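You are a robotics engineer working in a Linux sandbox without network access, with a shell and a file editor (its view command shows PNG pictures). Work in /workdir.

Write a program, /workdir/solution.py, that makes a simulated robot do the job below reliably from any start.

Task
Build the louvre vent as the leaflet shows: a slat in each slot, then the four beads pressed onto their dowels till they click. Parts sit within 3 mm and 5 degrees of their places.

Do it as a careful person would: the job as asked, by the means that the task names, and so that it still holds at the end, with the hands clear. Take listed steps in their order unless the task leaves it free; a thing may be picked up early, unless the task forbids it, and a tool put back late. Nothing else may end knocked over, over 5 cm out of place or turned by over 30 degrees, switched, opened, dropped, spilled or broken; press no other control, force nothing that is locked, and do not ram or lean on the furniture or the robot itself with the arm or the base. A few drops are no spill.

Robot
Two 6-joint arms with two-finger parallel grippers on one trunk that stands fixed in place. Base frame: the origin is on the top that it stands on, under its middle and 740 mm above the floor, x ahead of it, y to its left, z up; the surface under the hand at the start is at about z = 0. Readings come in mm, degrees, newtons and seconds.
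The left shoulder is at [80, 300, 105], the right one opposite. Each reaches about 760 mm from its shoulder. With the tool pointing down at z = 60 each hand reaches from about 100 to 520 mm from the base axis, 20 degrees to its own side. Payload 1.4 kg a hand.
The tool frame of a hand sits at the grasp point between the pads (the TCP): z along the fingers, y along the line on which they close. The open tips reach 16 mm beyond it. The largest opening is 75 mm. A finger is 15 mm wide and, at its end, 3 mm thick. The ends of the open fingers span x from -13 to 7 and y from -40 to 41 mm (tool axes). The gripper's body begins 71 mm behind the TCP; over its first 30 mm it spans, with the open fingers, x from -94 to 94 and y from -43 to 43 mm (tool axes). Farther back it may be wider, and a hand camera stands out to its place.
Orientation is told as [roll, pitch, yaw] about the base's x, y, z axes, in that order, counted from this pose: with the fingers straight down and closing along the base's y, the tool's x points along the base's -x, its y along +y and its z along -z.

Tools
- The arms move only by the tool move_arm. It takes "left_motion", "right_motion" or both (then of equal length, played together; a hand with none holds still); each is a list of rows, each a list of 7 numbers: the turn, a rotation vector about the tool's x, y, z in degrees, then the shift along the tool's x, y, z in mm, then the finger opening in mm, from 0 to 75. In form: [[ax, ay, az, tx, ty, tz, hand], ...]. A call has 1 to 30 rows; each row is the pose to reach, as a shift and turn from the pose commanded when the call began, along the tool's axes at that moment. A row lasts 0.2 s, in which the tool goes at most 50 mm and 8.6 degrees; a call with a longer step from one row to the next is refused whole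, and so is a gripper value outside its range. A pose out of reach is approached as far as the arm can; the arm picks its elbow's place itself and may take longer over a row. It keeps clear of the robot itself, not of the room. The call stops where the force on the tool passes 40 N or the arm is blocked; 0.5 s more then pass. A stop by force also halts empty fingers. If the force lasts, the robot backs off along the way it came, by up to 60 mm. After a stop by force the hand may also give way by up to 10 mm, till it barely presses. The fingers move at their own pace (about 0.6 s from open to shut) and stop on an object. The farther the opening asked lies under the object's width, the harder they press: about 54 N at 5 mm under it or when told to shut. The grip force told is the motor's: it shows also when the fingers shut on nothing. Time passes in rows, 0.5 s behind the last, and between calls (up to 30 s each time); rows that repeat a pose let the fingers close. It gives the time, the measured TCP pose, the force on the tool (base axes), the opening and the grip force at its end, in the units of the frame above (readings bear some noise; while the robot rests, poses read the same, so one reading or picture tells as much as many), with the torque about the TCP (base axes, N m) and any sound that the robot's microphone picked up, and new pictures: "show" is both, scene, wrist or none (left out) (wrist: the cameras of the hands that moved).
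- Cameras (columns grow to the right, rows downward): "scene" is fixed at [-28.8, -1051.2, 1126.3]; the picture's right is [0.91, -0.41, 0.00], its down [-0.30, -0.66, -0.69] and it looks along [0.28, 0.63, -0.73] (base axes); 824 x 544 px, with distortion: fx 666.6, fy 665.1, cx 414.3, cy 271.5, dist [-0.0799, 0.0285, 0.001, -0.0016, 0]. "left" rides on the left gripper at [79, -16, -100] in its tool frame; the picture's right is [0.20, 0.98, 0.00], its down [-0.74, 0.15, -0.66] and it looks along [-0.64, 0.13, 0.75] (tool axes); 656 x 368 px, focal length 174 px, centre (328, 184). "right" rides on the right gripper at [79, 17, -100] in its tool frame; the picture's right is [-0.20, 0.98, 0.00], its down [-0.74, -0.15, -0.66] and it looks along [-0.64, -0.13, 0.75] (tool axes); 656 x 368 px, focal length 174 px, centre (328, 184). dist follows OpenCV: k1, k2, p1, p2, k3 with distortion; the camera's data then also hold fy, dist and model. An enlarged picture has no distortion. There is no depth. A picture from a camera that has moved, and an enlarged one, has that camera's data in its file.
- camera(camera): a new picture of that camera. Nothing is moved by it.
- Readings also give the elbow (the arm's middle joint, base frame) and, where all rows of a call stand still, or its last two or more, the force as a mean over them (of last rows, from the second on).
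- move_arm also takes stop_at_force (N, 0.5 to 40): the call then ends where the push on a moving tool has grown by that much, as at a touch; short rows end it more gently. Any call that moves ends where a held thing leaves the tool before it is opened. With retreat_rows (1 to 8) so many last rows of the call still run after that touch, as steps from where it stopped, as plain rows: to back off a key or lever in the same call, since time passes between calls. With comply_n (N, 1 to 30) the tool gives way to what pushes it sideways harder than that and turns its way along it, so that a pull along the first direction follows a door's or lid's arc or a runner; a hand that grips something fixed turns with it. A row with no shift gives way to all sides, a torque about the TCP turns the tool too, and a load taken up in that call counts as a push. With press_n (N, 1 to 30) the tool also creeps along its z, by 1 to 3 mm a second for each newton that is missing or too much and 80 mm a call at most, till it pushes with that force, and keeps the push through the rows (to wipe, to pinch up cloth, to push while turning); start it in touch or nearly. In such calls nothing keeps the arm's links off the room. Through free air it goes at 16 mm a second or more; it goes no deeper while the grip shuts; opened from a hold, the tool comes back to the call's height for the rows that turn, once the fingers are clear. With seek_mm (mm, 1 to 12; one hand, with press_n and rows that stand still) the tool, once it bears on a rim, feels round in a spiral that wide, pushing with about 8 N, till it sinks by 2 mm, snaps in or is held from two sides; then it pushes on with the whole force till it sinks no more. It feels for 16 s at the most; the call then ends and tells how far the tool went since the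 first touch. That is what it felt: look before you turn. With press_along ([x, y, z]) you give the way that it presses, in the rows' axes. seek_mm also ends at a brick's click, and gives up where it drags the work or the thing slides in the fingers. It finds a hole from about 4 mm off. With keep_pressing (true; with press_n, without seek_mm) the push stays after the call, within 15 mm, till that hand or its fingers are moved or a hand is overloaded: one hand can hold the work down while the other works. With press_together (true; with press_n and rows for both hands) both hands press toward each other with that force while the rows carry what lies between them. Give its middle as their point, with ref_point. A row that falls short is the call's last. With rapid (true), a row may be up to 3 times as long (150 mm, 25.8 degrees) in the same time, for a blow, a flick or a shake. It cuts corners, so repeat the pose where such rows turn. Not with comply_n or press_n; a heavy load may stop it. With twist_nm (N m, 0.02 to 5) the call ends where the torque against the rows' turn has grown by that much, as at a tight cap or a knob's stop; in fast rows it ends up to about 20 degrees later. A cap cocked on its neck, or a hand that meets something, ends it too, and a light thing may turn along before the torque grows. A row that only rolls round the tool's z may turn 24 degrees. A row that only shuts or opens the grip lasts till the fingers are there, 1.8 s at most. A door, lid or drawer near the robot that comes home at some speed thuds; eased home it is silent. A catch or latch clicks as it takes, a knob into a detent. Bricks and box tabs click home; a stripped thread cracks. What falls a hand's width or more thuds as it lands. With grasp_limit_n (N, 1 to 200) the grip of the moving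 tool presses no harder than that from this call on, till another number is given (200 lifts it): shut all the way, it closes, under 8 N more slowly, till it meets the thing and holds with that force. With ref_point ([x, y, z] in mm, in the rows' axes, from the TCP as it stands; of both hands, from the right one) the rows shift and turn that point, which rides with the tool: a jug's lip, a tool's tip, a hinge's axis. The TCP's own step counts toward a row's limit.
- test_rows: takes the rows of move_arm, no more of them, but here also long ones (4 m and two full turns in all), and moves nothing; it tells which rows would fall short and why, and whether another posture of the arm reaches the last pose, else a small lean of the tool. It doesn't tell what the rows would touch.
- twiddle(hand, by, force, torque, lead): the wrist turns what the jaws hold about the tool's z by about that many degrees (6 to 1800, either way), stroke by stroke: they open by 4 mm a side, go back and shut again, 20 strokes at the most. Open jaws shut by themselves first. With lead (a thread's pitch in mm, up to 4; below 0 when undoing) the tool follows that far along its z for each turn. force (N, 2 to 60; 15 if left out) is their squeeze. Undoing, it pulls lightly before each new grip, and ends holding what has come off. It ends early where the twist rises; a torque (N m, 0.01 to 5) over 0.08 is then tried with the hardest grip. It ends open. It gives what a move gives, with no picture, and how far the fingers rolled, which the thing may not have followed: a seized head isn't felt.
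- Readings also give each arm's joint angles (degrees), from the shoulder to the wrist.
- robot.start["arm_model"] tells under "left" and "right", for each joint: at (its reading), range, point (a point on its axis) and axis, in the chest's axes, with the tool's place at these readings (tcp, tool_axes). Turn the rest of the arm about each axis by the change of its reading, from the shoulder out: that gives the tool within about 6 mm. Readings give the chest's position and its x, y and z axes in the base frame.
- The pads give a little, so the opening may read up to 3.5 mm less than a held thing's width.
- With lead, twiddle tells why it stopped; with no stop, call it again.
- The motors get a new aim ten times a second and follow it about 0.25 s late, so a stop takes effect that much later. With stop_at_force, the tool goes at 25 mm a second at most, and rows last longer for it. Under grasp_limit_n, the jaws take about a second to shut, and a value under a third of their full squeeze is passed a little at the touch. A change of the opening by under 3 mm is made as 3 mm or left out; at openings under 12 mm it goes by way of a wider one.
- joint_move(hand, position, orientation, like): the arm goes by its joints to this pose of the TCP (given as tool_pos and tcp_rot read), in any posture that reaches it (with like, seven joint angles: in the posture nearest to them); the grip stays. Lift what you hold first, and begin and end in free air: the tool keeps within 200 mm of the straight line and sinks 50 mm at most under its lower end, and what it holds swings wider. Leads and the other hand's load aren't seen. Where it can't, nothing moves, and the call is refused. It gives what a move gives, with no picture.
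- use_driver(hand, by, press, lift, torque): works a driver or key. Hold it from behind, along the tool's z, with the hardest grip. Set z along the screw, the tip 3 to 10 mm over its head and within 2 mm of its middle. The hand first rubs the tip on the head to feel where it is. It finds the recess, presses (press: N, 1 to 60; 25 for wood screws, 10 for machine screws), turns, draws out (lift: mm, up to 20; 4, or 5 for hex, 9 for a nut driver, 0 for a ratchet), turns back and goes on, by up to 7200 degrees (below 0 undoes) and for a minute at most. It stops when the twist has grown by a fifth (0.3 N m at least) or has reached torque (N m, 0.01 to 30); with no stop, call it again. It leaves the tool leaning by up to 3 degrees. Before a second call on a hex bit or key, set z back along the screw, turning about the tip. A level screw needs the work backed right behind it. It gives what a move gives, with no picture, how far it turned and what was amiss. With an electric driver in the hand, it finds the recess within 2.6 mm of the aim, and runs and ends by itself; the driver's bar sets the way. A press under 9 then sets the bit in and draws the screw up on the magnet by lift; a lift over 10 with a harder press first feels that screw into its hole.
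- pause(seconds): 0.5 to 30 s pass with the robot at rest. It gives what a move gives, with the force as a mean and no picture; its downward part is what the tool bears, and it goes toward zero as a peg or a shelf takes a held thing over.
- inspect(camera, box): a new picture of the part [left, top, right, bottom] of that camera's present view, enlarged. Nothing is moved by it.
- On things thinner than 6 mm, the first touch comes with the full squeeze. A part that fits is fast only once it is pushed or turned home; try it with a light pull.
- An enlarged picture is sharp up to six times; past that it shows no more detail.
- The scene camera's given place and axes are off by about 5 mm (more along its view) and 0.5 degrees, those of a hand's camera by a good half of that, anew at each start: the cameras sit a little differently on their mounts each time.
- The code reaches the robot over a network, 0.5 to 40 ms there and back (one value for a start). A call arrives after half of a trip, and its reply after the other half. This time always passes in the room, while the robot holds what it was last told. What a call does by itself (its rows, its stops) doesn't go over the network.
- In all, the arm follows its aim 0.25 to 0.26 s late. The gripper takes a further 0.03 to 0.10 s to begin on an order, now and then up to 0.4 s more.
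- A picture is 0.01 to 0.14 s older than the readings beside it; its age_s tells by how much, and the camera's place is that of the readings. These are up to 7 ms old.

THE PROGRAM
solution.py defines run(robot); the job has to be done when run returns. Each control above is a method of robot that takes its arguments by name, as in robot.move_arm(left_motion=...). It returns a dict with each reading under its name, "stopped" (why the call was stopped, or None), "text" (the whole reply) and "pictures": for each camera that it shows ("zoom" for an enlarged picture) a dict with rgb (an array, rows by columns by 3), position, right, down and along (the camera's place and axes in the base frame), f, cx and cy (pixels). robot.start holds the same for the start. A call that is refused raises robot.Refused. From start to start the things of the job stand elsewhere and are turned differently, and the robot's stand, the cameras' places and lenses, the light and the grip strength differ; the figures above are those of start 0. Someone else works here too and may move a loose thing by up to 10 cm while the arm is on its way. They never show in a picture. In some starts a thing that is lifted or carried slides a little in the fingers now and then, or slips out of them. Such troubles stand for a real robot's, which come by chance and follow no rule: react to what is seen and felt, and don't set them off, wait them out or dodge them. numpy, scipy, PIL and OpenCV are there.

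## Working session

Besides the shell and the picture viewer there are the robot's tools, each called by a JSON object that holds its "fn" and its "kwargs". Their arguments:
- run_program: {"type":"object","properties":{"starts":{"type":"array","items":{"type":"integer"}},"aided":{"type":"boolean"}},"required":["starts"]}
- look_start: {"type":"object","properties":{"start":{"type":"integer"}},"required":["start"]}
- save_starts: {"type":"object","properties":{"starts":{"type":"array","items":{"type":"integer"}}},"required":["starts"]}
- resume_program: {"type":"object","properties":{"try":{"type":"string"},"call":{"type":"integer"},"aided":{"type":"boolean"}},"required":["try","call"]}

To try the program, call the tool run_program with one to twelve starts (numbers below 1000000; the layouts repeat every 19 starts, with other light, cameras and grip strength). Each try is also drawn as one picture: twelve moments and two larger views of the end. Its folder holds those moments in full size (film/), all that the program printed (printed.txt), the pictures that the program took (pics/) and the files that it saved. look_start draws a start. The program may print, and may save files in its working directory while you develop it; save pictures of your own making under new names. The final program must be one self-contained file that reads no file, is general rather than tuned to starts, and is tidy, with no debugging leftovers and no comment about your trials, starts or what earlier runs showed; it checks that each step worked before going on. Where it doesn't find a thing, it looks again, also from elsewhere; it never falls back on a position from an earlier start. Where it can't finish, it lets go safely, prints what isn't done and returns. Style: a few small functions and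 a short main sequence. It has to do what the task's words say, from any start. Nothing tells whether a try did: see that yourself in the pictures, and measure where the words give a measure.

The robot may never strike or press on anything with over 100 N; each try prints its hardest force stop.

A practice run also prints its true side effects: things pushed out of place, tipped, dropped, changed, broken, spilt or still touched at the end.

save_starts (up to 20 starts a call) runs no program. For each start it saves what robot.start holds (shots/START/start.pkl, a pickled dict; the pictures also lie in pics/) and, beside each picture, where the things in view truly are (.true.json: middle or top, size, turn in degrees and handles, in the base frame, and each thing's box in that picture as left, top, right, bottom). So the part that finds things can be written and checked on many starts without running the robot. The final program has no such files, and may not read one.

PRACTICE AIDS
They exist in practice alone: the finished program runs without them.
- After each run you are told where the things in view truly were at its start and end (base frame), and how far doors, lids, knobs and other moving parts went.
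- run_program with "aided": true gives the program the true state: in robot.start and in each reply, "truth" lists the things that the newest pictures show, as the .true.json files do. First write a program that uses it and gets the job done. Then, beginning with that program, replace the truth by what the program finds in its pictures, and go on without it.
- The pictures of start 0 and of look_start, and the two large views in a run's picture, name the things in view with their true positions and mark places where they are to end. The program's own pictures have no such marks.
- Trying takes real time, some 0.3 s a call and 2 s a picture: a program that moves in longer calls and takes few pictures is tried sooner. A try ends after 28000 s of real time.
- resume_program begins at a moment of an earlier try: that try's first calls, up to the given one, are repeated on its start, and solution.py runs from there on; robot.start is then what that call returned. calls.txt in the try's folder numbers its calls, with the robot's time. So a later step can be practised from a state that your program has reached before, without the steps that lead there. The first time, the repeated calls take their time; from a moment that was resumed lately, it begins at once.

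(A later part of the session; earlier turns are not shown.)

```bash
cd /workdir/dev; cat p/c_vision.py
```

```text
# ---------------------------------------------------------------- fitting shapes to pictures

RANDOM = np.random.default_rng(0)


class View:
    """An undistorted picture, or an enlarged part of one, as brightness and redness."""

    def __init__(self, picture):
        self.rgb = picture["rgb"].astype("f4")
        self.tone = np.dstack([self.rgb.mean(2), self.rgb[..., 0] - self.rgb[..., 1]])
        self.f, self.centre, self.size = picture["f"], np.array([picture["cx"], picture["cy"]]), np.array(self.rgb.shape[1::-1])
        self.camera = pose(picture["position"])
        self.camera[:3, :3] = Rotation.from_matrix(np.transpose([picture[k] for k in ("right", "down", "along")])).as_matrix()

    def project(self, Y):
        return Y[..., :2] / np.maximum(Y[..., 2:], 1) * self.f + self.centre

    def shows(self, Y):
        return (Y[..., 2] > 20) & (abs(self.project(Y) - self.size / 2) < self.size / 2 - 3).all(-1)


def sample(image, pixels):
    return cv2.remap(image, (pixels - .5).astype("f4"), None, cv2.INTER_LINEAR, borderMode=cv2.BORDER_REPLICATE)


def first_hit(Y, solids):
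    """Where the line of sight to each point, in the camera's axes, first meets one of the solids; 1 is at the point."""
    first = np.full(len(Y), 1e4)
    for planes in solids:
        rate = Y @ planes[:, :3].T + 1e-9
        meet = -(planes[:, 3] + .3) / rate
        enter = np.where(rate < 0, meet, 0).max(1)
        first = np.where(enter < np.where(rate > 0, meet, first[:, None]).min(1), np.minimum(enter, first), first)
    return first


def visible(view, shape, M, hiders):
    """The edge points that should show: the points, their pixels, outward directions, cues and weights."""
    edges = shape.edges
    Y = apply(M, edges["at"])
    ray = unit(Y) @ M[:3, :3]
    plain = (edges["face"] == -edges["back"]).all(1)
    seen = ((edges["face"] * ray).sum(1) * (edges["back"] * ray).sum(1) < -.03 * plain) & view.shows(Y)
    seen[seen] = first_hit(Y[seen], placed(M, shape.solids) + hiders) >= 1
    edges, Y = edges[seen], Y[seen]
    pixels = view.project(Y)
    way, out = (view.project(Y + .1 * turned(M, edges[k])) - pixels for k in ("way", "out"))
    normal = unit(way[:, ::-1] * (-1, 1))
    normal *= np.sign((out * normal).sum(1))[:, None]
    return edges["at"], pixels, normal, edges["cue"], edges["weight"] * (norm(way, axis=1) * edges["length"] * 2.5).clip(max=1.5)


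def contrast(step, cue):
    return np.where(cue[..., 2] > 0, (step * cue[..., :2]).sum(-1), norm(step * cue[..., :2], axis=-1))


def nearest_edges(view, pixels, normal, cue, reach):
    """How far along its normal each point's edge lies in the picture, and whether there is one."""
    offsets = np.arange(-reach - 1.5, reach + 1.6, .5)
    lines = pixels[:, None] + normal[:, None] * offsets[:, None]
    tone = sum(sample(view.tone, lines + (normal[:, ::-1] * (-k, k))[:, None]) for k in (-1, 0, 1)) / 3
    steps = contrast(tone[:, :-4] - tone[:, 4:], cue[:, None])
    a, b, c, offsets = steps[:, :-2], steps[:, 1:-1], steps[:, 2:], offsets[3:-3]
    power = np.where((b >= a) & (b > c), np.minimum(b / (tone[:, 3:-3, 0] + 20), .35), 0)
    best = np.arange(len(pixels)), (power * np.exp(-.5 * (offsets / reach) ** 2)).argmax(1)
    return offsets[best[1]] + .25 * (a - c)[best] / np.minimum((a - 2 * b + c)[best], -1e-6), power[best] > .05


def refine(view, shape, M, doubt, hiders, x):
    """Moves the shape at M by a twist onto the edges. Gives the share that fits, the twist and its doubt.
    A bar's long edges fit wherever it lies along them, so the share is cut if its ends and holes don't fit too."""
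    prior = inv(doubt)
    for reach in (4, 3, 2, 1.5):
        X, pixels, normal, cue, weight = visible(view, shape, M @ untwist(x), hiders)
        if not len(X):
            return 0, x, doubt
        offset, there = nearest_edges(view, pixels, normal, cue, reach)
        found = pixels + normal * offset[:, None]
        for k in range(4):
            Y = apply(M @ untwist(x), X)
            miss = ((view.project(Y) - found) * normal).sum(1)
            slope = view.f * np.c_[normal, -(normal * Y[:, :2]).sum(1) / Y[:, 2]] / Y[:, 2:] @ M[:3, :3]
            J = np.c_[slope, np.radians(np.cross(turned(untwist(x), X), slope))]
            trust = weight * there / (1 + (miss * (2 + k) / reach) ** 2) ** 2 / max(1, reach / 2) ** 2
            left = inv(J.T @ (J * trust[:, None]) + prior)
            x = x - left @ (J.T @ (trust * miss) + prior @ x)
    fits, crosswise = there * (abs(miss) < .8), weight * unit(slope)[:, 0] ** 2
    return weight @ fits / (weight.sum() + 8) * min(1, 3 * (crosswise @ fits + 1) / (crosswise.sum() + 1)), x, left


def guesses(view, shape, M, doubt, hiders):
    """Some twists within the doubt that lay the shape's edges roughly on the picture's."""
    X, pixels, normal, cue, weight = visible(view, shape, M, hiders)
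    if weight.sum() < 5:
        return []
    chosen = RANDOM.choice(len(X), 120, p=weight / weight.sum())
    X, pixels, normal, cue = X[chosen], pixels[chosen], normal[chosen], cue[chosen]
    root, prior = np.linalg.cholesky(doubt).T, inv(doubt)
    tries = RANDOM.normal(size=(3000, 6)) @ root * 1.3
    width = np.quantile(abs(((view.project(apply(M @ untwist(tries[:100]), X)) - pixels) * normal).sum(-1)).mean(0), .9)
    if width < 1.5:
        return []
    for shrink in (.3, .15, .08):
        blur = np.clip(width * shrink * 1.3, 1.2, 6)
        soft = cv2.GaussianBlur(view.tone, (0, 0), blur)
        at = view.project(apply(M @ untwist(tries), X))
        inner, outer = sample(soft, at - normal * blur), sample(soft, at + normal * blur)
        score = (contrast(inner - outer, cue) / (inner[..., 0] + outer[..., 0] + 40)).clip(-.03, .15).mean(1)
        best = tries[np.argsort((tries @ prior * tries).sum(1) * 3e-4 - score)[:30]]
        tries = np.r_[best, np.tile(best, (40, 1)) + RANDOM.normal(size=(1200, 6)) @ root * shrink]
    return list(best[[0, 1, 3, 9, 20]])


def locate(view, shape, M, doubt, hiders):
    """The best fit of a shape that is thought to lie at M from the camera."""
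    fits = [refine(view, shape, M, doubt, hiders, x) for x in [np.zeros(6)] + guesses(view, shape, M, doubt, hiders)]
    return max(fits, key=lambda fit: fit[0] - .003 * fit[1] @ inv(doubt) @ fit[1])


BENCH_XS, BENCH_YS, CELL = np.arange(20, 720, 3), np.arange(-780, 780, 3), 3


def spots(view, camera, pattern, yaws):
    """Where on the bench a pattern shows best."""
    Y = apply(inv(camera), np.stack(np.broadcast_arrays(BENCH_XS, BENCH_YS[:, None], pattern.level), -1))
    tone = cv2.GaussianBlur(sample(cv2.GaussianBlur(view.tone, (0, 0), .7), view.project(Y)), (0, 0), .8)
    slopes = np.array(np.gradient(tone @ np.array(pattern.cue[:2]))[::-1]) / (tone[..., 0] + 20) * view.shows(Y)
    slopes = (slopes / (norm(slopes, axis=0) + .04)).astype("f4")
    corners = [[(x + a * abs(dx), y + b * abs(dy), 0) for a, b in ((-1, -1), (1, -1), (1, 1), (-1, 1))[::int(np.sign(dx))]]
               for x, y, dx, dy in pattern.bars]
    sides = [(np.array(bar[i - 1]), np.array(bar[i])) for bar in corners for i in range(4)]
    points = np.concatenate([np.linspace(a, b, int(norm(b - a)) + 1) for a, b in sides])
    inward = np.concatenate([[np.cross(EZ, unit(b - a)) * (1 if norm(b - a) > 50 else 2.5)] * (int(norm(b - a)) + 1) for a, b in sides])
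    half, scores = int(norm(points, axis=1).max() / CELL) + 1, []
    for turn in about(EZ, yaws):
        column, row = np.rint(turned(turn, points)[:, :2].T / CELL).astype(int) + half
        kernels = np.zeros((2 * half + 1, 2 * half + 1, 3), "f4")
        np.add.at(kernels, (row, column), turned(turn, inward) / len(points))
        scores.append(sum(cv2.filter2D(slopes[k], -1, kernels[..., k], borderType=cv2.BORDER_CONSTANT) for k in (0, 1)))
    best, yaw = np.max(scores, 0), yaws[np.argmax(scores, 0)]
    peaks = np.argwhere(best == cv2.dilate(best, np.ones((11, 11))))
    peaks = peaks[np.argsort(-best[tuple(peaks.T)])[:30]]
    return [pose((BENCH_XS[j], BENCH_YS[i], 0), (0, 0, yaw[i, j])) for i, j in peaks if best[i, j] > .12]


def clues(view, known, hiders):
    """Maps of what the known things don't explain: edges, as vectors at twice their angle, and wood where the green
    bench should show (green counts against). With them comes a map of how far off the known things are."""
    tone = cv2.GaussianBlur(view.tone, (0, 0), .8)
    down, right = np.gradient(tone, axis=(0, 1))
    z = (((right + 1j * down) * (1, 2.5) / (tone[..., :1] + 20)) ** 2).sum(-1)
    mask = np.ones(z.shape, "u1")
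    for pixel in known.astype(int).tolist():
        cv2.circle(mask, pixel, 2, 0, -1)
    z *= mask / (abs(z) + 4e-4)
    rays = (grid(range(1, len(z), 2), range(1, len(z.T), 2))[:, ::-1] - view.centre) / view.f
    depth = first_hit(np.c_[rays, np.ones(len(rays))], hiders).reshape(len(z) // 2, -1).repeat(2, 0).repeat(2, 1)
    redness = tone[..., 1] / (tone[..., 0] + 20)
    wood = .4 * (redness > .01) * (depth > 1e3) - (redness < -.07)
    return np.dstack([z.real, z.imag, wood]).astype("f4"), cv2.dilate(depth.astype("f4"), np.ones((3, 3)))


def clue_match(view, maps, depth, edges, M):
    """For many poses before the camera, how well the outline of these edges and what lies within it agree with the clues."""
    def shown(Y):
        pixels = view.project(Y)
        return sample(maps, pixels) * (view.shows(Y) & (Y[..., 2] < sample(depth, pixels) + 6))[..., None]
    Y = apply(M, edges["at"])
    eye = -turned(np.swapaxes(M, 1, 2), M[:, None, :3, 3]) - edges["at"]
    outline = (edges["face"] * eye).sum(-1) * (edges["back"] * eye).sum(-1) < 0
    way = (view.project(Y + turned(M, edges["way"])) - view.project(Y)) @ (1, 1j)
    match = -(shown(Y) @ (1, -1j, 0) * way ** 2).real / (abs(way) ** 2 + 1e-6)
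    return (match * outline).sum(1) / (outline.sum(1) + 1) + .5 * shown(apply(M, edges["at"][::4] * (.9, .6, .6)))[..., 2].mean(1)


def lies_free(shape, M, solids):
    """Whether a bar at these poses keeps out of the solids."""
    axis = apply(M, np.linspace(-.9, .9, 9)[:, None] * shape.half * EX)
    return (clearance(axis[..., None, :], solids) < 1).mean(-1) < .3


def distinct(x, count):
    """The numbers of the first rows that each lie more than 1 from all those chosen before."""
    chosen, left = [], np.arange(len(x))
    while len(left) and len(chosen) < count:
        chosen.append(left[0])
        left = left[norm(x[left] - x[left[0]], axis=1) > 1]
    return chosen


def landings(shape, near, pictures, solids):
    """The poses around a place, clear of the solids, in which a bar best explains the clues in all pictures."""
    def poses(x):
        return pose(x[:, :3]) @ about(EZ, x[:, 5]) @ about(EY, x[:, 4]) @ about(EX, x[:, 3])
    weight = shape.edges["weight"] * shape.edges["length"]
    edges = shape.edges[np.searchsorted(weight.cumsum(), np.linspace(0, weight.sum(), 160, endpoint=False))]
    x = RANDOM.normal(0, (45, 45, 12, 6, 10, 35), (90000, 6))
    x[::3] *= (2.5, 2.5, 1, 1, 1, 2.5)
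    x += (*near[:2, 3], 28, 0, 0, np.degrees(np.arctan2(near[1, 0], near[0, 0])))
    x[:, 3] += RANDOM.choice([0, 0, 90, 90, 45, -45], len(x))
    for blur, keep, width in (5, 400, 1.5), (3, 250, 1), (2, 100, .6), (1.3, 40, .3), (.8, 20, .15), (.6, 8, 0):
        blurred = [(view, cv2.GaussianBlur(maps, (0, 0), blur), depth, inv(camera)) for view, camera, maps, depth in pictures]
        score = np.concatenate([sum(clue_match(view, maps, depth, edges, back @ M) for view, maps, depth, back in blurred)
                                for M in np.array_split(poses(x), 30)])
        x = x[np.argsort(-score)[:6000]]
        x = x[lies_free(shape, poses(x), solids)]
        x = x[distinct(x / (12, 8, 8, 30, 10, 8), keep)]
        if width:
            x = np.r_[x, RANDOM.normal(np.tile(x, (8000 // keep, 1)), width * np.array([4, 4, 5, 8, 4, 2.5]))]
    likeliest = poses(np.r_[x[:1], x[:1] * (1, 1, 1, 0, 1, 1)])
    return [*poses(x[1:]), *likeliest, *likeliest @ about(EX, 180)]


def locate_in_all(shape, M, shots):
    """Fits a shape near M to several pictures in turn. Gives the share that fits and the pose."""
    doubt, scores = spread(2, 2, 2, 5, 1.5, 1.5), []
    for view, camera, hiders in shots * 2:
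        score, x, left = locate(view, shape, inv(camera) @ M, doubt, hiders)
        M, doubt = M @ untwist(x), left + spread(.7, .7, .7, .5, .3, .3)
        scores.append(score)
    return np.mean(scores[len(shots):]), M
```

```bash
cd /workdir/dev; cat p/g_bench.py
```

```text
# ---------------------------------------------------------------- getting about and finding things

LYING = spread(8, 8, .3, .3, .3, 2)
LOOKOUTS = [(x, s * y) for x, y in ((250, 600), (300, 120), (480, 400), (300, 380), (480, 120)) for s in SIDES]


class Bench:
    """The arms and what is known of the things: those in place, those found elsewhere and those to be looked for."""

    def __init__(self, robot):
        self.robot, self.arms = robot, [Arm(robot, "left", 1), Arm(robot, "right", -1)]
        self.frame, self.fixed, self.loose, self.lost = None, [], [], []
        self.whim = 0  # how much chance goes into the plans, so that one that failed isn't simply repeated

    @property
    def things(self):
        return self.fixed + self.loose

    @property
    def clicks(self):
        return sum(arm.clicks for arm in self.arms)

    def other(self, arm):
        return self.arms[arm is self.arms[0]]

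    def around(self, arm, *skip):
        """All that may hide something from this arm's camera."""
        other = self.other(arm)
        return [t for t in self.things if t not in skip] + [Thing(hand_shape(round(other.opening)), other.tool())]

    def lose(self, thing):
        if thing in self.loose:
            self.loose.remove(thing)
            self.lost.append(thing)
            thing.stray = not isinstance(thing, Holder)

    def find(self, thing, M, doubt):
        thing.pose, thing.doubt = M, doubt
        self.lost.remove(thing)
        self.loose.append(thing)


def travel(bench, arm, goal, gap=None):
    """Goes to a posture or a tool pose through free air."""
    goal = arm.solve(goal) if goal.ndim > 1 else goal
    if abs(goal - arm.aim).max() > 2 and arm.play(plan_way(bench, arm, goal), gap)["stopped"]:
        raise Trouble(f"the {arm.side} arm was stopped on its way")


def park(bench, arm):
    travel(bench, arm, np.array([85 * arm.sign, -8, 105, 78, 0, 0]))


def look_at(bench, arm, point, turn=(0, 0, 0), distance=90):
    park(bench, bench.other(arm))
    travel(bench, arm, plan_look(bench, arm, point, turn, distance), 18)


def overview(bench, place):
    """Pictures, each with its camera's pose: the scene with the arms parked, or with one hand looking down on a place."""
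    pictures = []
    with contextlib.suppress(Trouble):
        if place is None:
            for arm in bench.arms:
                park(bench, arm)
        else:
            arm = bench.arms[int(place[1] < 0)]
            look_at(bench, arm, (*place, 0), (0, 0, 0), 170)
            pictures = [(arm.view(), arm.tool() @ arm.eye)] if bench.frame else []
    view = View(bench.robot.inspect(camera="scene", box=[0, 0, 824, 544])["pictures"]["zoom"])
    return pictures + [(view, view.camera)]


def vacant(bench, shape, M):
    """Whether no known thing already stands there."""
    points = apply(M, shape.edges["at"][::4] * .8)[:, None]
    return (clearance(points, [s for t in bench.things for s in t.solids] + FIXTURES[1:]) < 0).mean() < .2


def sightings(bench, thing, view, camera):
    """Where in a picture the thing may be resting on the bench: for each place a score, a pose and its doubt."""
    hiders = placed(inv(camera), [s for t in bench.things for s in t.solids])
    yaws = np.degrees(np.arctan2(thing.pose[1, 0], thing.pose[0, 0])) + np.arange(-90, 90, 2.5)
    for pattern in thing.shape.patterns:
        own, rest = carried(inv(pattern.rest)), pattern.rest
        doubt = own @ spread(pattern.slack, pattern.slack, 2 + pattern.slack / 5, .4, .4, 1.5) @ own.T
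        for M in [M for M in spots(view, camera, pattern, yaws) if vacant(bench, thing.shape, M @ rest)][:7]:
            score, x, _ = locate(view, thing.shape, inv(camera) @ M @ rest, doubt, hiders)
            M = M @ untwist(inv(own) @ x * (1, 1, 0, 0, 0, 1)) @ rest
            Y = apply(inv(camera) @ M, thing.shape.edges["at"])
            yield score * view.shows(Y).mean() * min(1, 1.6 * (first_hit(Y, hiders) > 1).mean()), M, own @ LYING @ own.T


def hunt(bench, part, near, *likely):
    """Looks at a place from three sides, to find a part there however it has landed."""
    arm, shots, pictures = bench.arms[int(near[1, 3] < 0)], [], []
    for yaw in np.add((0, 70, -70), 25 * bench.whim):
        look_at(bench, arm, (*near[:2, 3], 20), (0, 0, (yaw + 105) % 210 - 105), 120)
        view = arm.view()
        arm.see(view, bench.frame, bench.around(arm, bench.frame), least=.6)
        camera, hiders = arm.tool() @ arm.eye, arm.hiders(bench.things)
        known = np.concatenate([visible(view, t.shape, inv(camera) @ t.pose, hiders)[1] for t in bench.things])
        shots.append((view, camera, hiders))
        pictures.append((view, camera, *clues(view, known, hiders)))
    solids = FIXTURES + [s for t in bench.things for s in t.solids]
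    fits = [locate_in_all(part.shape, M, shots) for M in [*likely, *landings(part.shape, near, pictures, solids)]]
    fits = [(score + .025 * M[2, 2], M) for score, M in fits if score > .6 and lies_free(part.shape, M, solids)]
    if fits:
        bench.find(part, max(fits, key=lambda fit: fit[0])[1], spread(2, 2, 2, 2, 1, 1))
    return bool(fits)


def survey(bench):
    """Looks for each lost thing till it shows clearly: from above where it seems to be, then all over the bench."""
    pictures, visited = overview(bench, None) if bench.lost else [], []
    for thing in list(bench.lost):
        found = []
        for k, picture in enumerate(pictures, 1):
            found = sorted([*found, *sightings(bench, thing, *picture)], key=lambda sighting: -sighting[0])
            if found and found[0][0] > thing.shape.sure:
                break
            hints = [M[:2, 3] for score, M, _ in found[:3] if score > .55] + LOOKOUTS
            places = [place for place in hints if all(norm(np.subtract(place, old)) > 90 for old in visited)]
            if k == len(pictures) and places:
                visited.append(places[0])
                pictures += overview(bench, places[0])
        if thing.stray:
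            any(hunt(bench, thing, found[i][1]) for i in distinct(np.array([M[:2, 3] / 80 for _, M, _ in found]), 4))
        elif found and found[0][0] > .7 * thing.shape.sure:
            bench.find(thing, *found[0][1:])


def search(bench, seat):
    """Looks for all that is lost. A part that has gone astray may lie in the way, so it isn't given up at once."""
    for part in [t for t in bench.lost if t.stray]:
        hunt(bench, part, part.pose, seat.pose)
    survey(bench)
    for part in bench.lost:
        if part.stray and bench.whim < 4:
            raise Trouble(f"the lost {part.shape.name} isn't found")


def calibrate(bench, arm, frame):
    """Looks at the frame from several sides, so that the arm learns where it truly is, and which way the slots slant."""
    scores = []
    for turn in itertools.islice(itertools.cycle([(0, 0, 0), (30, 0, 0), (0, -15, -70 * arm.sign), (-20, -20, 30 * arm.sign)]), 8):
        look_at(bench, arm, apply(frame.pose, (0, 50 * arm.sign, FRAME_TOP)), turn)
        view, others = arm.view(), bench.around(arm, frame)
        if not bench.frame:
            frame.pose = max(frame.pose @ about(EZ, [0, 180]), key=lambda M: copy.copy(arm).see(view, Thing(FRAME, M, frame.doubt), others))
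        scores.append(arm.see(view, frame, others, least=.6))
        bench.frame = frame if any(scores) else bench.frame
        if np.count_nonzero(scores) == 3:
            return
    raise Trouble(f"the {arm.side} hand's camera doesn't make out the frame")


def get_bearings(bench):
    """Finds the frame and the leaflet, calibrates the arms and finds the parts."""
    for arm in bench.arms:
        arm.slide(along(EZ, 15) @ arm.tool(), gap=50)
        park(bench, arm)
        any(arm.find_fingers() for _ in range(2))
    frame = Thing(FRAME)
    bench.lost = [Thing(LEAFLET), frame]
    survey(bench)
    if frame in bench.lost:
        raise Trouble("the frame is not to be seen")
    bench.fixed, bench.loose = bench.loose, []
    frame.doubt = 0 * LYING
    for arm in sorted(bench.arms, key=lambda arm: norm(arm.foot - frame.pose)):
        calibrate(bench, arm, frame)
    bench.lost = [Holder(5), Holder(4)] + [Thing(shape) for shape in (LONG_BEAD, LONG_BEAD, SHORT_BEAD, SHORT_BEAD)]
    survey(bench)
```

```bash
cd /workdir/dev; cat p/h_skills.py p/i_main.py
```

```text
# ---------------------------------------------------------------- handling parts

def sight(bench, arm, thing):
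    lies_plain = not thing.stray and thing is not bench.other(arm).load
    if not arm.see(arm.view(), thing, bench.around(arm, thing), *((.74, 1.1) if lies_plain else (.4,))):
        raise Lost(thing, "is not where it was")


def inspect_load(bench, arm):
    """Sees how the load sits in the hand; if that can't be told, it is laid down to be taken anew."""
    part = arm.load
    if not any(arm.see_load(arm.view(), bench.around(arm, part)) for _ in range(2)):
        set_aside(bench, arm)
        raise Lost(part, "sat badly in the hand")


def close_in(bench, arm, source, part, grip):
    """Comes at a part by sight of what it is in, and shuts the fingers on it; or else draws back."""
    def tool_at(distance):
        return source.pose @ hold @ along(EZ, -distance)
    hold, gap = inv(source.pose) @ part.pose @ inv(grip), gap_for(part.shape, grip)
    arm.slide(tool_at(26), gap=gap)
    sight(bench, arm, source)
    arm.settle(tool_at(22))
    if not arm.slide(tool_at(0), 25, stop_at_force=20)["stopped"]:
        arm.settle(tool_at(0), 1.5)
        arm.fingers(0)
        if -4.5 < arm.opening - width_in(part.shape, grip) < 2.5:
            arm.load, arm.grip = part, grip
            return
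        arm.fingers(max(gap, arm.opening + 8))
    arm.slide(tool_at(HOVER))
    raise Lost(source, "couldn't be gripped")


def let_go(arm, back):
    """Opens the fingers and draws them back."""
    arm.load = None
    arm.fingers(max(arm.opening + 11, 18))
    arm.slide(along(back, 35) @ arm.tool())


def take(bench, sources, seat):
    """Picks up a part for the seat, and gives the arm that holds it."""
    arm, source, part, grip = plan_pick(bench, bench.arms, sources, seat)
    park(bench, bench.other(arm))
    travel(bench, arm, part.pose @ inv(grip) @ along(EZ, -HOVER), gap_for(part.shape, grip))
    sight(bench, arm, source)
    arm, source, part, grip = plan_pick(bench, [arm], [source], seat)
    travel(bench, arm, part.pose @ inv(grip) @ along(EZ, -HOVER))
    close_in(bench, arm, source, part, grip)
    if part is not source:
        source.give(part)
        bench.loose.append(part)
    arm.slide(along(EZ, HOVER) @ arm.tool())
    inspect_load(bench, arm)
    return arm


def set_aside(bench, arm, seat=None):
    """Lays the load down at a free place nearby, or toward a seat."""
    part, place = arm.load, plan_aside(bench, arm, (seat or arm.load).pose)
    travel(bench, arm, along(EZ, HOVER) @ place @ inv(arm.grip))
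    arm.slide(place @ inv(arm.grip), 25, stop_at_force=15)
    let_go(arm, EZ)
    part.pose, part.doubt = place, spread(3, 3, 3, 1, 1, 1)


def hand_over(bench, giver, seat):
    """Passes the load to the other hand, and gives that arm."""
    taker, part = bench.other(giver), giver.load
    meeting, grip = plan_meeting(bench, giver, seat)
    travel(bench, giver, meeting @ inv(giver.grip))
    inspect_load(bench, giver)
    travel(bench, taker, part.pose @ inv(grip) @ along(EZ, -HOVER), gap_for(part.shape, grip))
    part.doubt = spread(4, 4, 4, 2, 2, 2)
    sight(bench, taker, part)
    close_in(bench, taker, part, part, grip)
    let_go(giver, -giver.tool()[:3, 2])
    park(bench, giver)
    inspect_load(bench, taker)
    return taker


def misfit(shape, goal, M):
    """For both ends of a part, how far they are from where the goal has them: along it, beside it and above it."""
    ends = shape.half * [(-.8, 0, -1), (.8, 0, -1)]
    return (apply(inv(goal) @ M, ends) - ends).T


def gauge(bench, arm, goal, check_grip=False):
    """How far the load is from where this tool pose would have it."""
    view, meant = arm.view(), goal @ arm.grip
    if check_grip and not arm.see_load(view, bench.around(arm, arm.load)):
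        raise Trouble(f"the {arm.load.shape.name} doesn't show in the hand")
    if not arm.see(view, bench.frame, bench.around(arm, bench.frame)):
        raise Trouble("the frame doesn't show")
    return misfit(arm.load.shape, meant, arm.load.pose)


def drops_home(arm, seat):
    """Lets the slat drop its last bit and feels whether it has gone down; if it hasn't, it is held again."""
    part, goal = arm.load, hand_at(seat, arm.grip, *seat.stages[-1])
    just_over = along(seat.pose[:3, 2], SLAT.half[2] + 5 - apply(inv(seat.pose) @ goal, 16 * EZ)[2]) @ goal
    for _ in range(2):
        arm.slide(goal, 20, stop_at_force=20)
        if misfit(SLAT, goal @ arm.grip, part.pose)[2].mean() > 10:
            break
        arm.load = None
        arm.fingers(18)
        arm.slide(just_over, 20)
        arm.fingers(0)
        if arm.opening < 1.5:
            return True
        arm.load = part


def slot_in(bench, arm, seat):
    """Dips the slat's near end into its slot, leans it on the slot's end, then works the other end in."""
    dip, slope, shift = seat.stages[1]
    for height, allowed in zip((13, 7, 4, 3.5, 3, 2.5), (0, 0, 1.2, 1.2, 1.4, 1.8)):
        goal = hand_at(seat, arm.grip, height, slope, shift)
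        arm.slide(goal, 20)
        if (abs(gauge(bench, arm, goal)).T < allowed * np.array([1.5, 1, 2])).all():
            stages = [(height, slope, shift) for height in (1, -1, -3.5, dip)] + [(dip, slope / k, 1.8) for k in (1, 2, 4)]
            for stage in stages + [(dip, .7, 3, 1.5), (dip, 0, 3, -1.5), (dip - 3, 0, 0)]:
                arm.slide(hand_at(seat, arm.grip, *stage), 15, stop_at_force=25)
            return drops_home(arm, seat)


def peg_on(bench, arm, seat):
    """Brings the bead to rest just over its dowels, then wiggles it onto them."""
    wiggle = 1.5
    for height, allowed in zip((10, 4, 4, 4, 4, 4, 4, 4), (0, .8, .8, 1, 1.2, 1.5, 1.5, 1.5)):
        goal = hand_at(seat, arm.grip, height)
        arm.slide(goal, 20)
        arm.settle(goal)
        if norm(gauge(bench, arm, goal, True)[:2], axis=0).max() < allowed:
            stages = [(-1.5 - k / 4, 0, *turned(about(EZ, 150 * k), min(k, wiggle) * EX)[:2]) for k in range(9)]
            for stage in stages + seat.stages[-1:]:
                goal = hand_at(seat, arm.grip, *stage)
                arm.slide(goal, 15, stop_at_force=25)
            if abs(gauge(bench, arm, goal, True)).max() < 4.5:
                return True
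            wiggle += 1


def offer(bench, arm, seat):
    """Lines the load up with its seat by sight, and lowers it in; or else draws it back."""
    park(bench, bench.other(arm))
    travel(bench, arm, hand_at(seat, arm.grip, *seat.stages[0]) @ along(EY, -10 * arm.sign))
    gauge(bench, arm, arm.tool(), True)
    try:
        if not (slot_in if seat.shape is SLAT else peg_on)(bench, arm, seat):
            raise Trouble(f"the {seat.shape.name} didn't go in")
    except Trouble:
        height = apply(inv(seat.pose), (arm.tool() @ arm.grip)[:3, 3])[2]
        arm.slide(along(seat.pose[:3, 2], seat.entry + 35 - height) @ arm.tool(), 30)
        raise


def heights_in(bench, part, seat):
    """Looks at a part that was let go, and tells how far its ends stand above the seat."""
    arm = min(bench.arms, key=lambda arm: norm((arm.tool() - seat.pose)[:3, 3]))
    look_at(bench, arm, seat.pose[:3, 3], (0, 0, 0), 75)
    view = arm.view()
    part.pose, part.doubt = seat.pose @ along(EZ, 2), spread(1.5, 1, 7, 2, 2, .7)
    arm.see(view, bench.frame, bench.around(arm, bench.frame))
    if not arm.see(view, part, bench.around(arm, part)):
        raise Lost(part, "is not in its seat")
    off = misfit(seat.shape, seat.pose, part.pose)
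    if abs(off[:2]).max() > 3.5 or off[2].max() > seat.entry - 5:
        raise Lost(part, "lies beside its seat")
    return off[2]


@contextlib.contextmanager
def fingertips_at(bench, arm, tool):
    """Brings the shut fingertips to rest at a tool pose, and afterwards lifts them."""
    park(bench, bench.other(arm))
    travel(bench, arm, along(EZ, 25) @ tool, 0)
    arm.see(arm.view(), bench.frame, bench.around(arm, bench.frame))
    arm.slide(tool, 25, stop_at_force=20)
    arm.settle(tool, 1.5)
    yield
    arm.slide(along(EZ, 25) @ arm.tool() @ along(EZ, -POISE))


def press(bench, spot, give, force):
    """Presses on a spot, against its z, that should give way by so much."""
    cost, arm, tool = plan_touch(bench, spot)
    if np.isinf(cost):
        raise Trouble("no hand can press there")
    with fingertips_at(bench, arm, tool):
        arm.slide(along(spot[:3, 2], -POISE - give - .7 * force) @ tool, 10, stop_at_force=force)


def drag(bench, part):
    """Bears lightly on a part that can't be gripped where it lies, and draws it to a better place."""
    cost, arm, tool, shift = plan_drag(bench, part)
    if np.isfinite(cost):
        with fingertips_at(bench, arm, tool):
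            arm.play(arm.solve(along(shift, np.linspace(0, 1, 12)) @ along(EZ, -POISE - 9) @ tool), stop_at_force=25)
        part.pose = pose(shift - LAG * unit(shift)) @ part.pose


def drive_home(bench, part, seat, clicks):
    """Presses a bead till it clicks, and a slat if it has stuck on its way down."""
    for force in 25, 32, 38, None:
        heights = heights_in(bench, part, seat)
        if heights.max() < 2.8 and (seat.shape is SLAT or bench.clicks > clicks):
            return
        if force and seat.shape is SLAT:
            press(bench, part.pose @ pose((30 * np.sign(heights[1] - heights[0]), 0, 18)), heights.mean(), force / 2)
        elif force:
            press(bench, seat.pose @ along(EZ, 7), 1, force)
    raise Lost(part, "doesn't go home")


# ---------------------------------------------------------------- the job

LEAN = pose((0, .25, .6), (1.9, 0, 0))  # how a slat settles in its slots


def seats_in(frame):
    """All places to be filled, in the leaflet's order. A stage is a height, a slope and a shift."""
    slots = [frame @ pose((0, y, FRAME_TOP), (SLANT, 0, 0)) @ along(EZ, -24.4) for y in SLOT_YS]
    return ([Seat(SLAT, M, 42.4, [(25, 0, -30), (-7.5, 6, -2.5), (-32,)]) for M in slots]
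            + [Seat(LONG_BEAD, frame @ pose((s * 76.5, 0, 46), (0, 0, 90)), 10, [(25,), (-6,)]) for s in (1, -1)]
            + [Seat(SHORT_BEAD, frame @ pose((0, s * 177, 46)), 10, [(25,), (-6,)]) for s in SIDES])


def in_the_way(bench):
    """The loose parts that lie on the frame or in it."""
    parts = [t for t in bench.loose if not isinstance(t, Holder)]
    axes = [apply(inv(bench.frame.pose) @ t.pose, np.linspace(-EX, EX, 9) * t.shape.half) for t in parts]
    return [t for t, axis in zip(parts, axes) if (abs(axis[:, :2]) < (95, 195)).all(1).any()]


def lies_in(seat, part):
    return part.shape is seat.shape and any(abs(misfit(part.shape, seat.pose, part.pose @ M)).max() < 3 for M in part.shape.alike)


def fetch(bench, sources, seat):
    """Picks up a part from one of the sources; if there is no grip to be had, one is moved and looked for anew."""
    if not sources:
        raise Trouble(f"no {seat.shape.name} is to be found")
    with contextlib.suppress(NoGrip):
        return take(bench, sources, seat)
    source = sources[RANDOM.integers(len(sources))]
    if source.shape is seat.shape:
        drag(bench, source)
    raise Lost(source, "can't be gripped where it is")


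def pick_for(bench, seat):
    """Clears the frame of other parts, and gives an arm that holds a part for the seat."""
    for part in in_the_way(bench):
        if part.shape is not seat.shape:
            set_aside(bench, fetch(bench, [part], Seat(part.shape, part.pose, 60, [(0,)])))
    return fetch(bench, in_the_way(bench) or [t for t in bench.loose if any(part.shape is seat.shape for part in t.parts())], seat)


def regrip(bench, arm, seat):
    """Passes the load from hand to hand till one holds it so that it can go into the seat, and gives that arm."""
    for patience in 3, 6, 100:
        costs = placing(bench, arm, seat.shape, arm.grip[None], seat)[0]
        if costs.min() < onward(bench, arm, seat.shape, seat)[1].min() + patience:
            arm.grip = arm.grip @ seat.shape.alike[costs.argmin()]
            return arm
        if patience < 100:
            arm = hand_over(bench, arm, seat)
    set_aside(bench, arm, seat)
    raise Trouble(f"no hand gets a fit grip on the {seat.shape.name}")


def resume(bench, seat):
    """Gives the arm that still holds a part for the seat, if one does.
    Now and then a slat gets a new grip, and a bead is laid down to be looked at anew."""
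    for arm in bench.arms:
        if part := arm.load:
            arm.fingers(0)
            if part.shape is not seat.shape or part.shape is not SLAT and bench.whim % 3 == 0:
                set_aside(bench, arm)
                return bench.lose(part)
            inspect_load(bench, arm)
            return hand_over(bench, arm, seat) if part.shape is SLAT and bench.whim % 2 else arm


def fit(bench, seat, clicks):
    """One attempt at filling a seat, from wherever the last one left off."""
    arm = resume(bench, seat)
    if not arm:
        search(bench, seat)
    part = None if arm else next((t for t in bench.loose if lies_in(seat, t)), None)
    if not part:
        arm = regrip(bench, arm or pick_for(bench, seat), seat)
        part = arm.load
        offer(bench, arm, seat)
        let_go(arm, seat.pose[:3, 2])
    drive_home(bench, part, seat, clicks)
    bench.loose.remove(part)
    bench.frame.shape = bench.frame.shape.plus(part.shape, inv(bench.frame.pose) @ seat.pose @ (LEAN if part.shape is SLAT else pose()))


def fill(bench, seat, attempts=10):
    clicks = bench.clicks
    for attempt in range(attempts):
        bench.whim = attempt
        try:
            return fit(bench, seat, clicks)
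        except (Trouble, bench.robot.Refused) as trouble:
            if attempt == attempts - 1:
                raise
            print("Trying again:", trouble)
            if isinstance(trouble, Lost) and not any(arm.load is trouble.thing for arm in bench.arms):
                bench.lose(trouble.thing)


def wind_up(bench):
    """Lays down what is still held, and takes the hands away."""
    for arm in bench.arms:
        for step in (set_aside,) * bool(arm.load) + (park,):
            try:
                step(bench, arm)
            except (Trouble, bench.robot.Refused) as trouble:
                print(f"The {arm.side} arm stays where it is:", trouble)


def run(robot):
    bench, to_do = Bench(robot), [f"slat {k}" for k in range(1, 10)] + [f"{size} bead {k}" for size in ("long", "short") for k in (1, 2)]
    try:
        get_bearings(bench)
        for seat in seats_in(bench.frame.pose):
            fill(bench, seat)
            to_do.pop(0)
    except (Trouble, robot.Refused) as trouble:
        print(f"Stopped, as {trouble}. Not done:", ", ".join(to_do))
    wind_up(bench)
```

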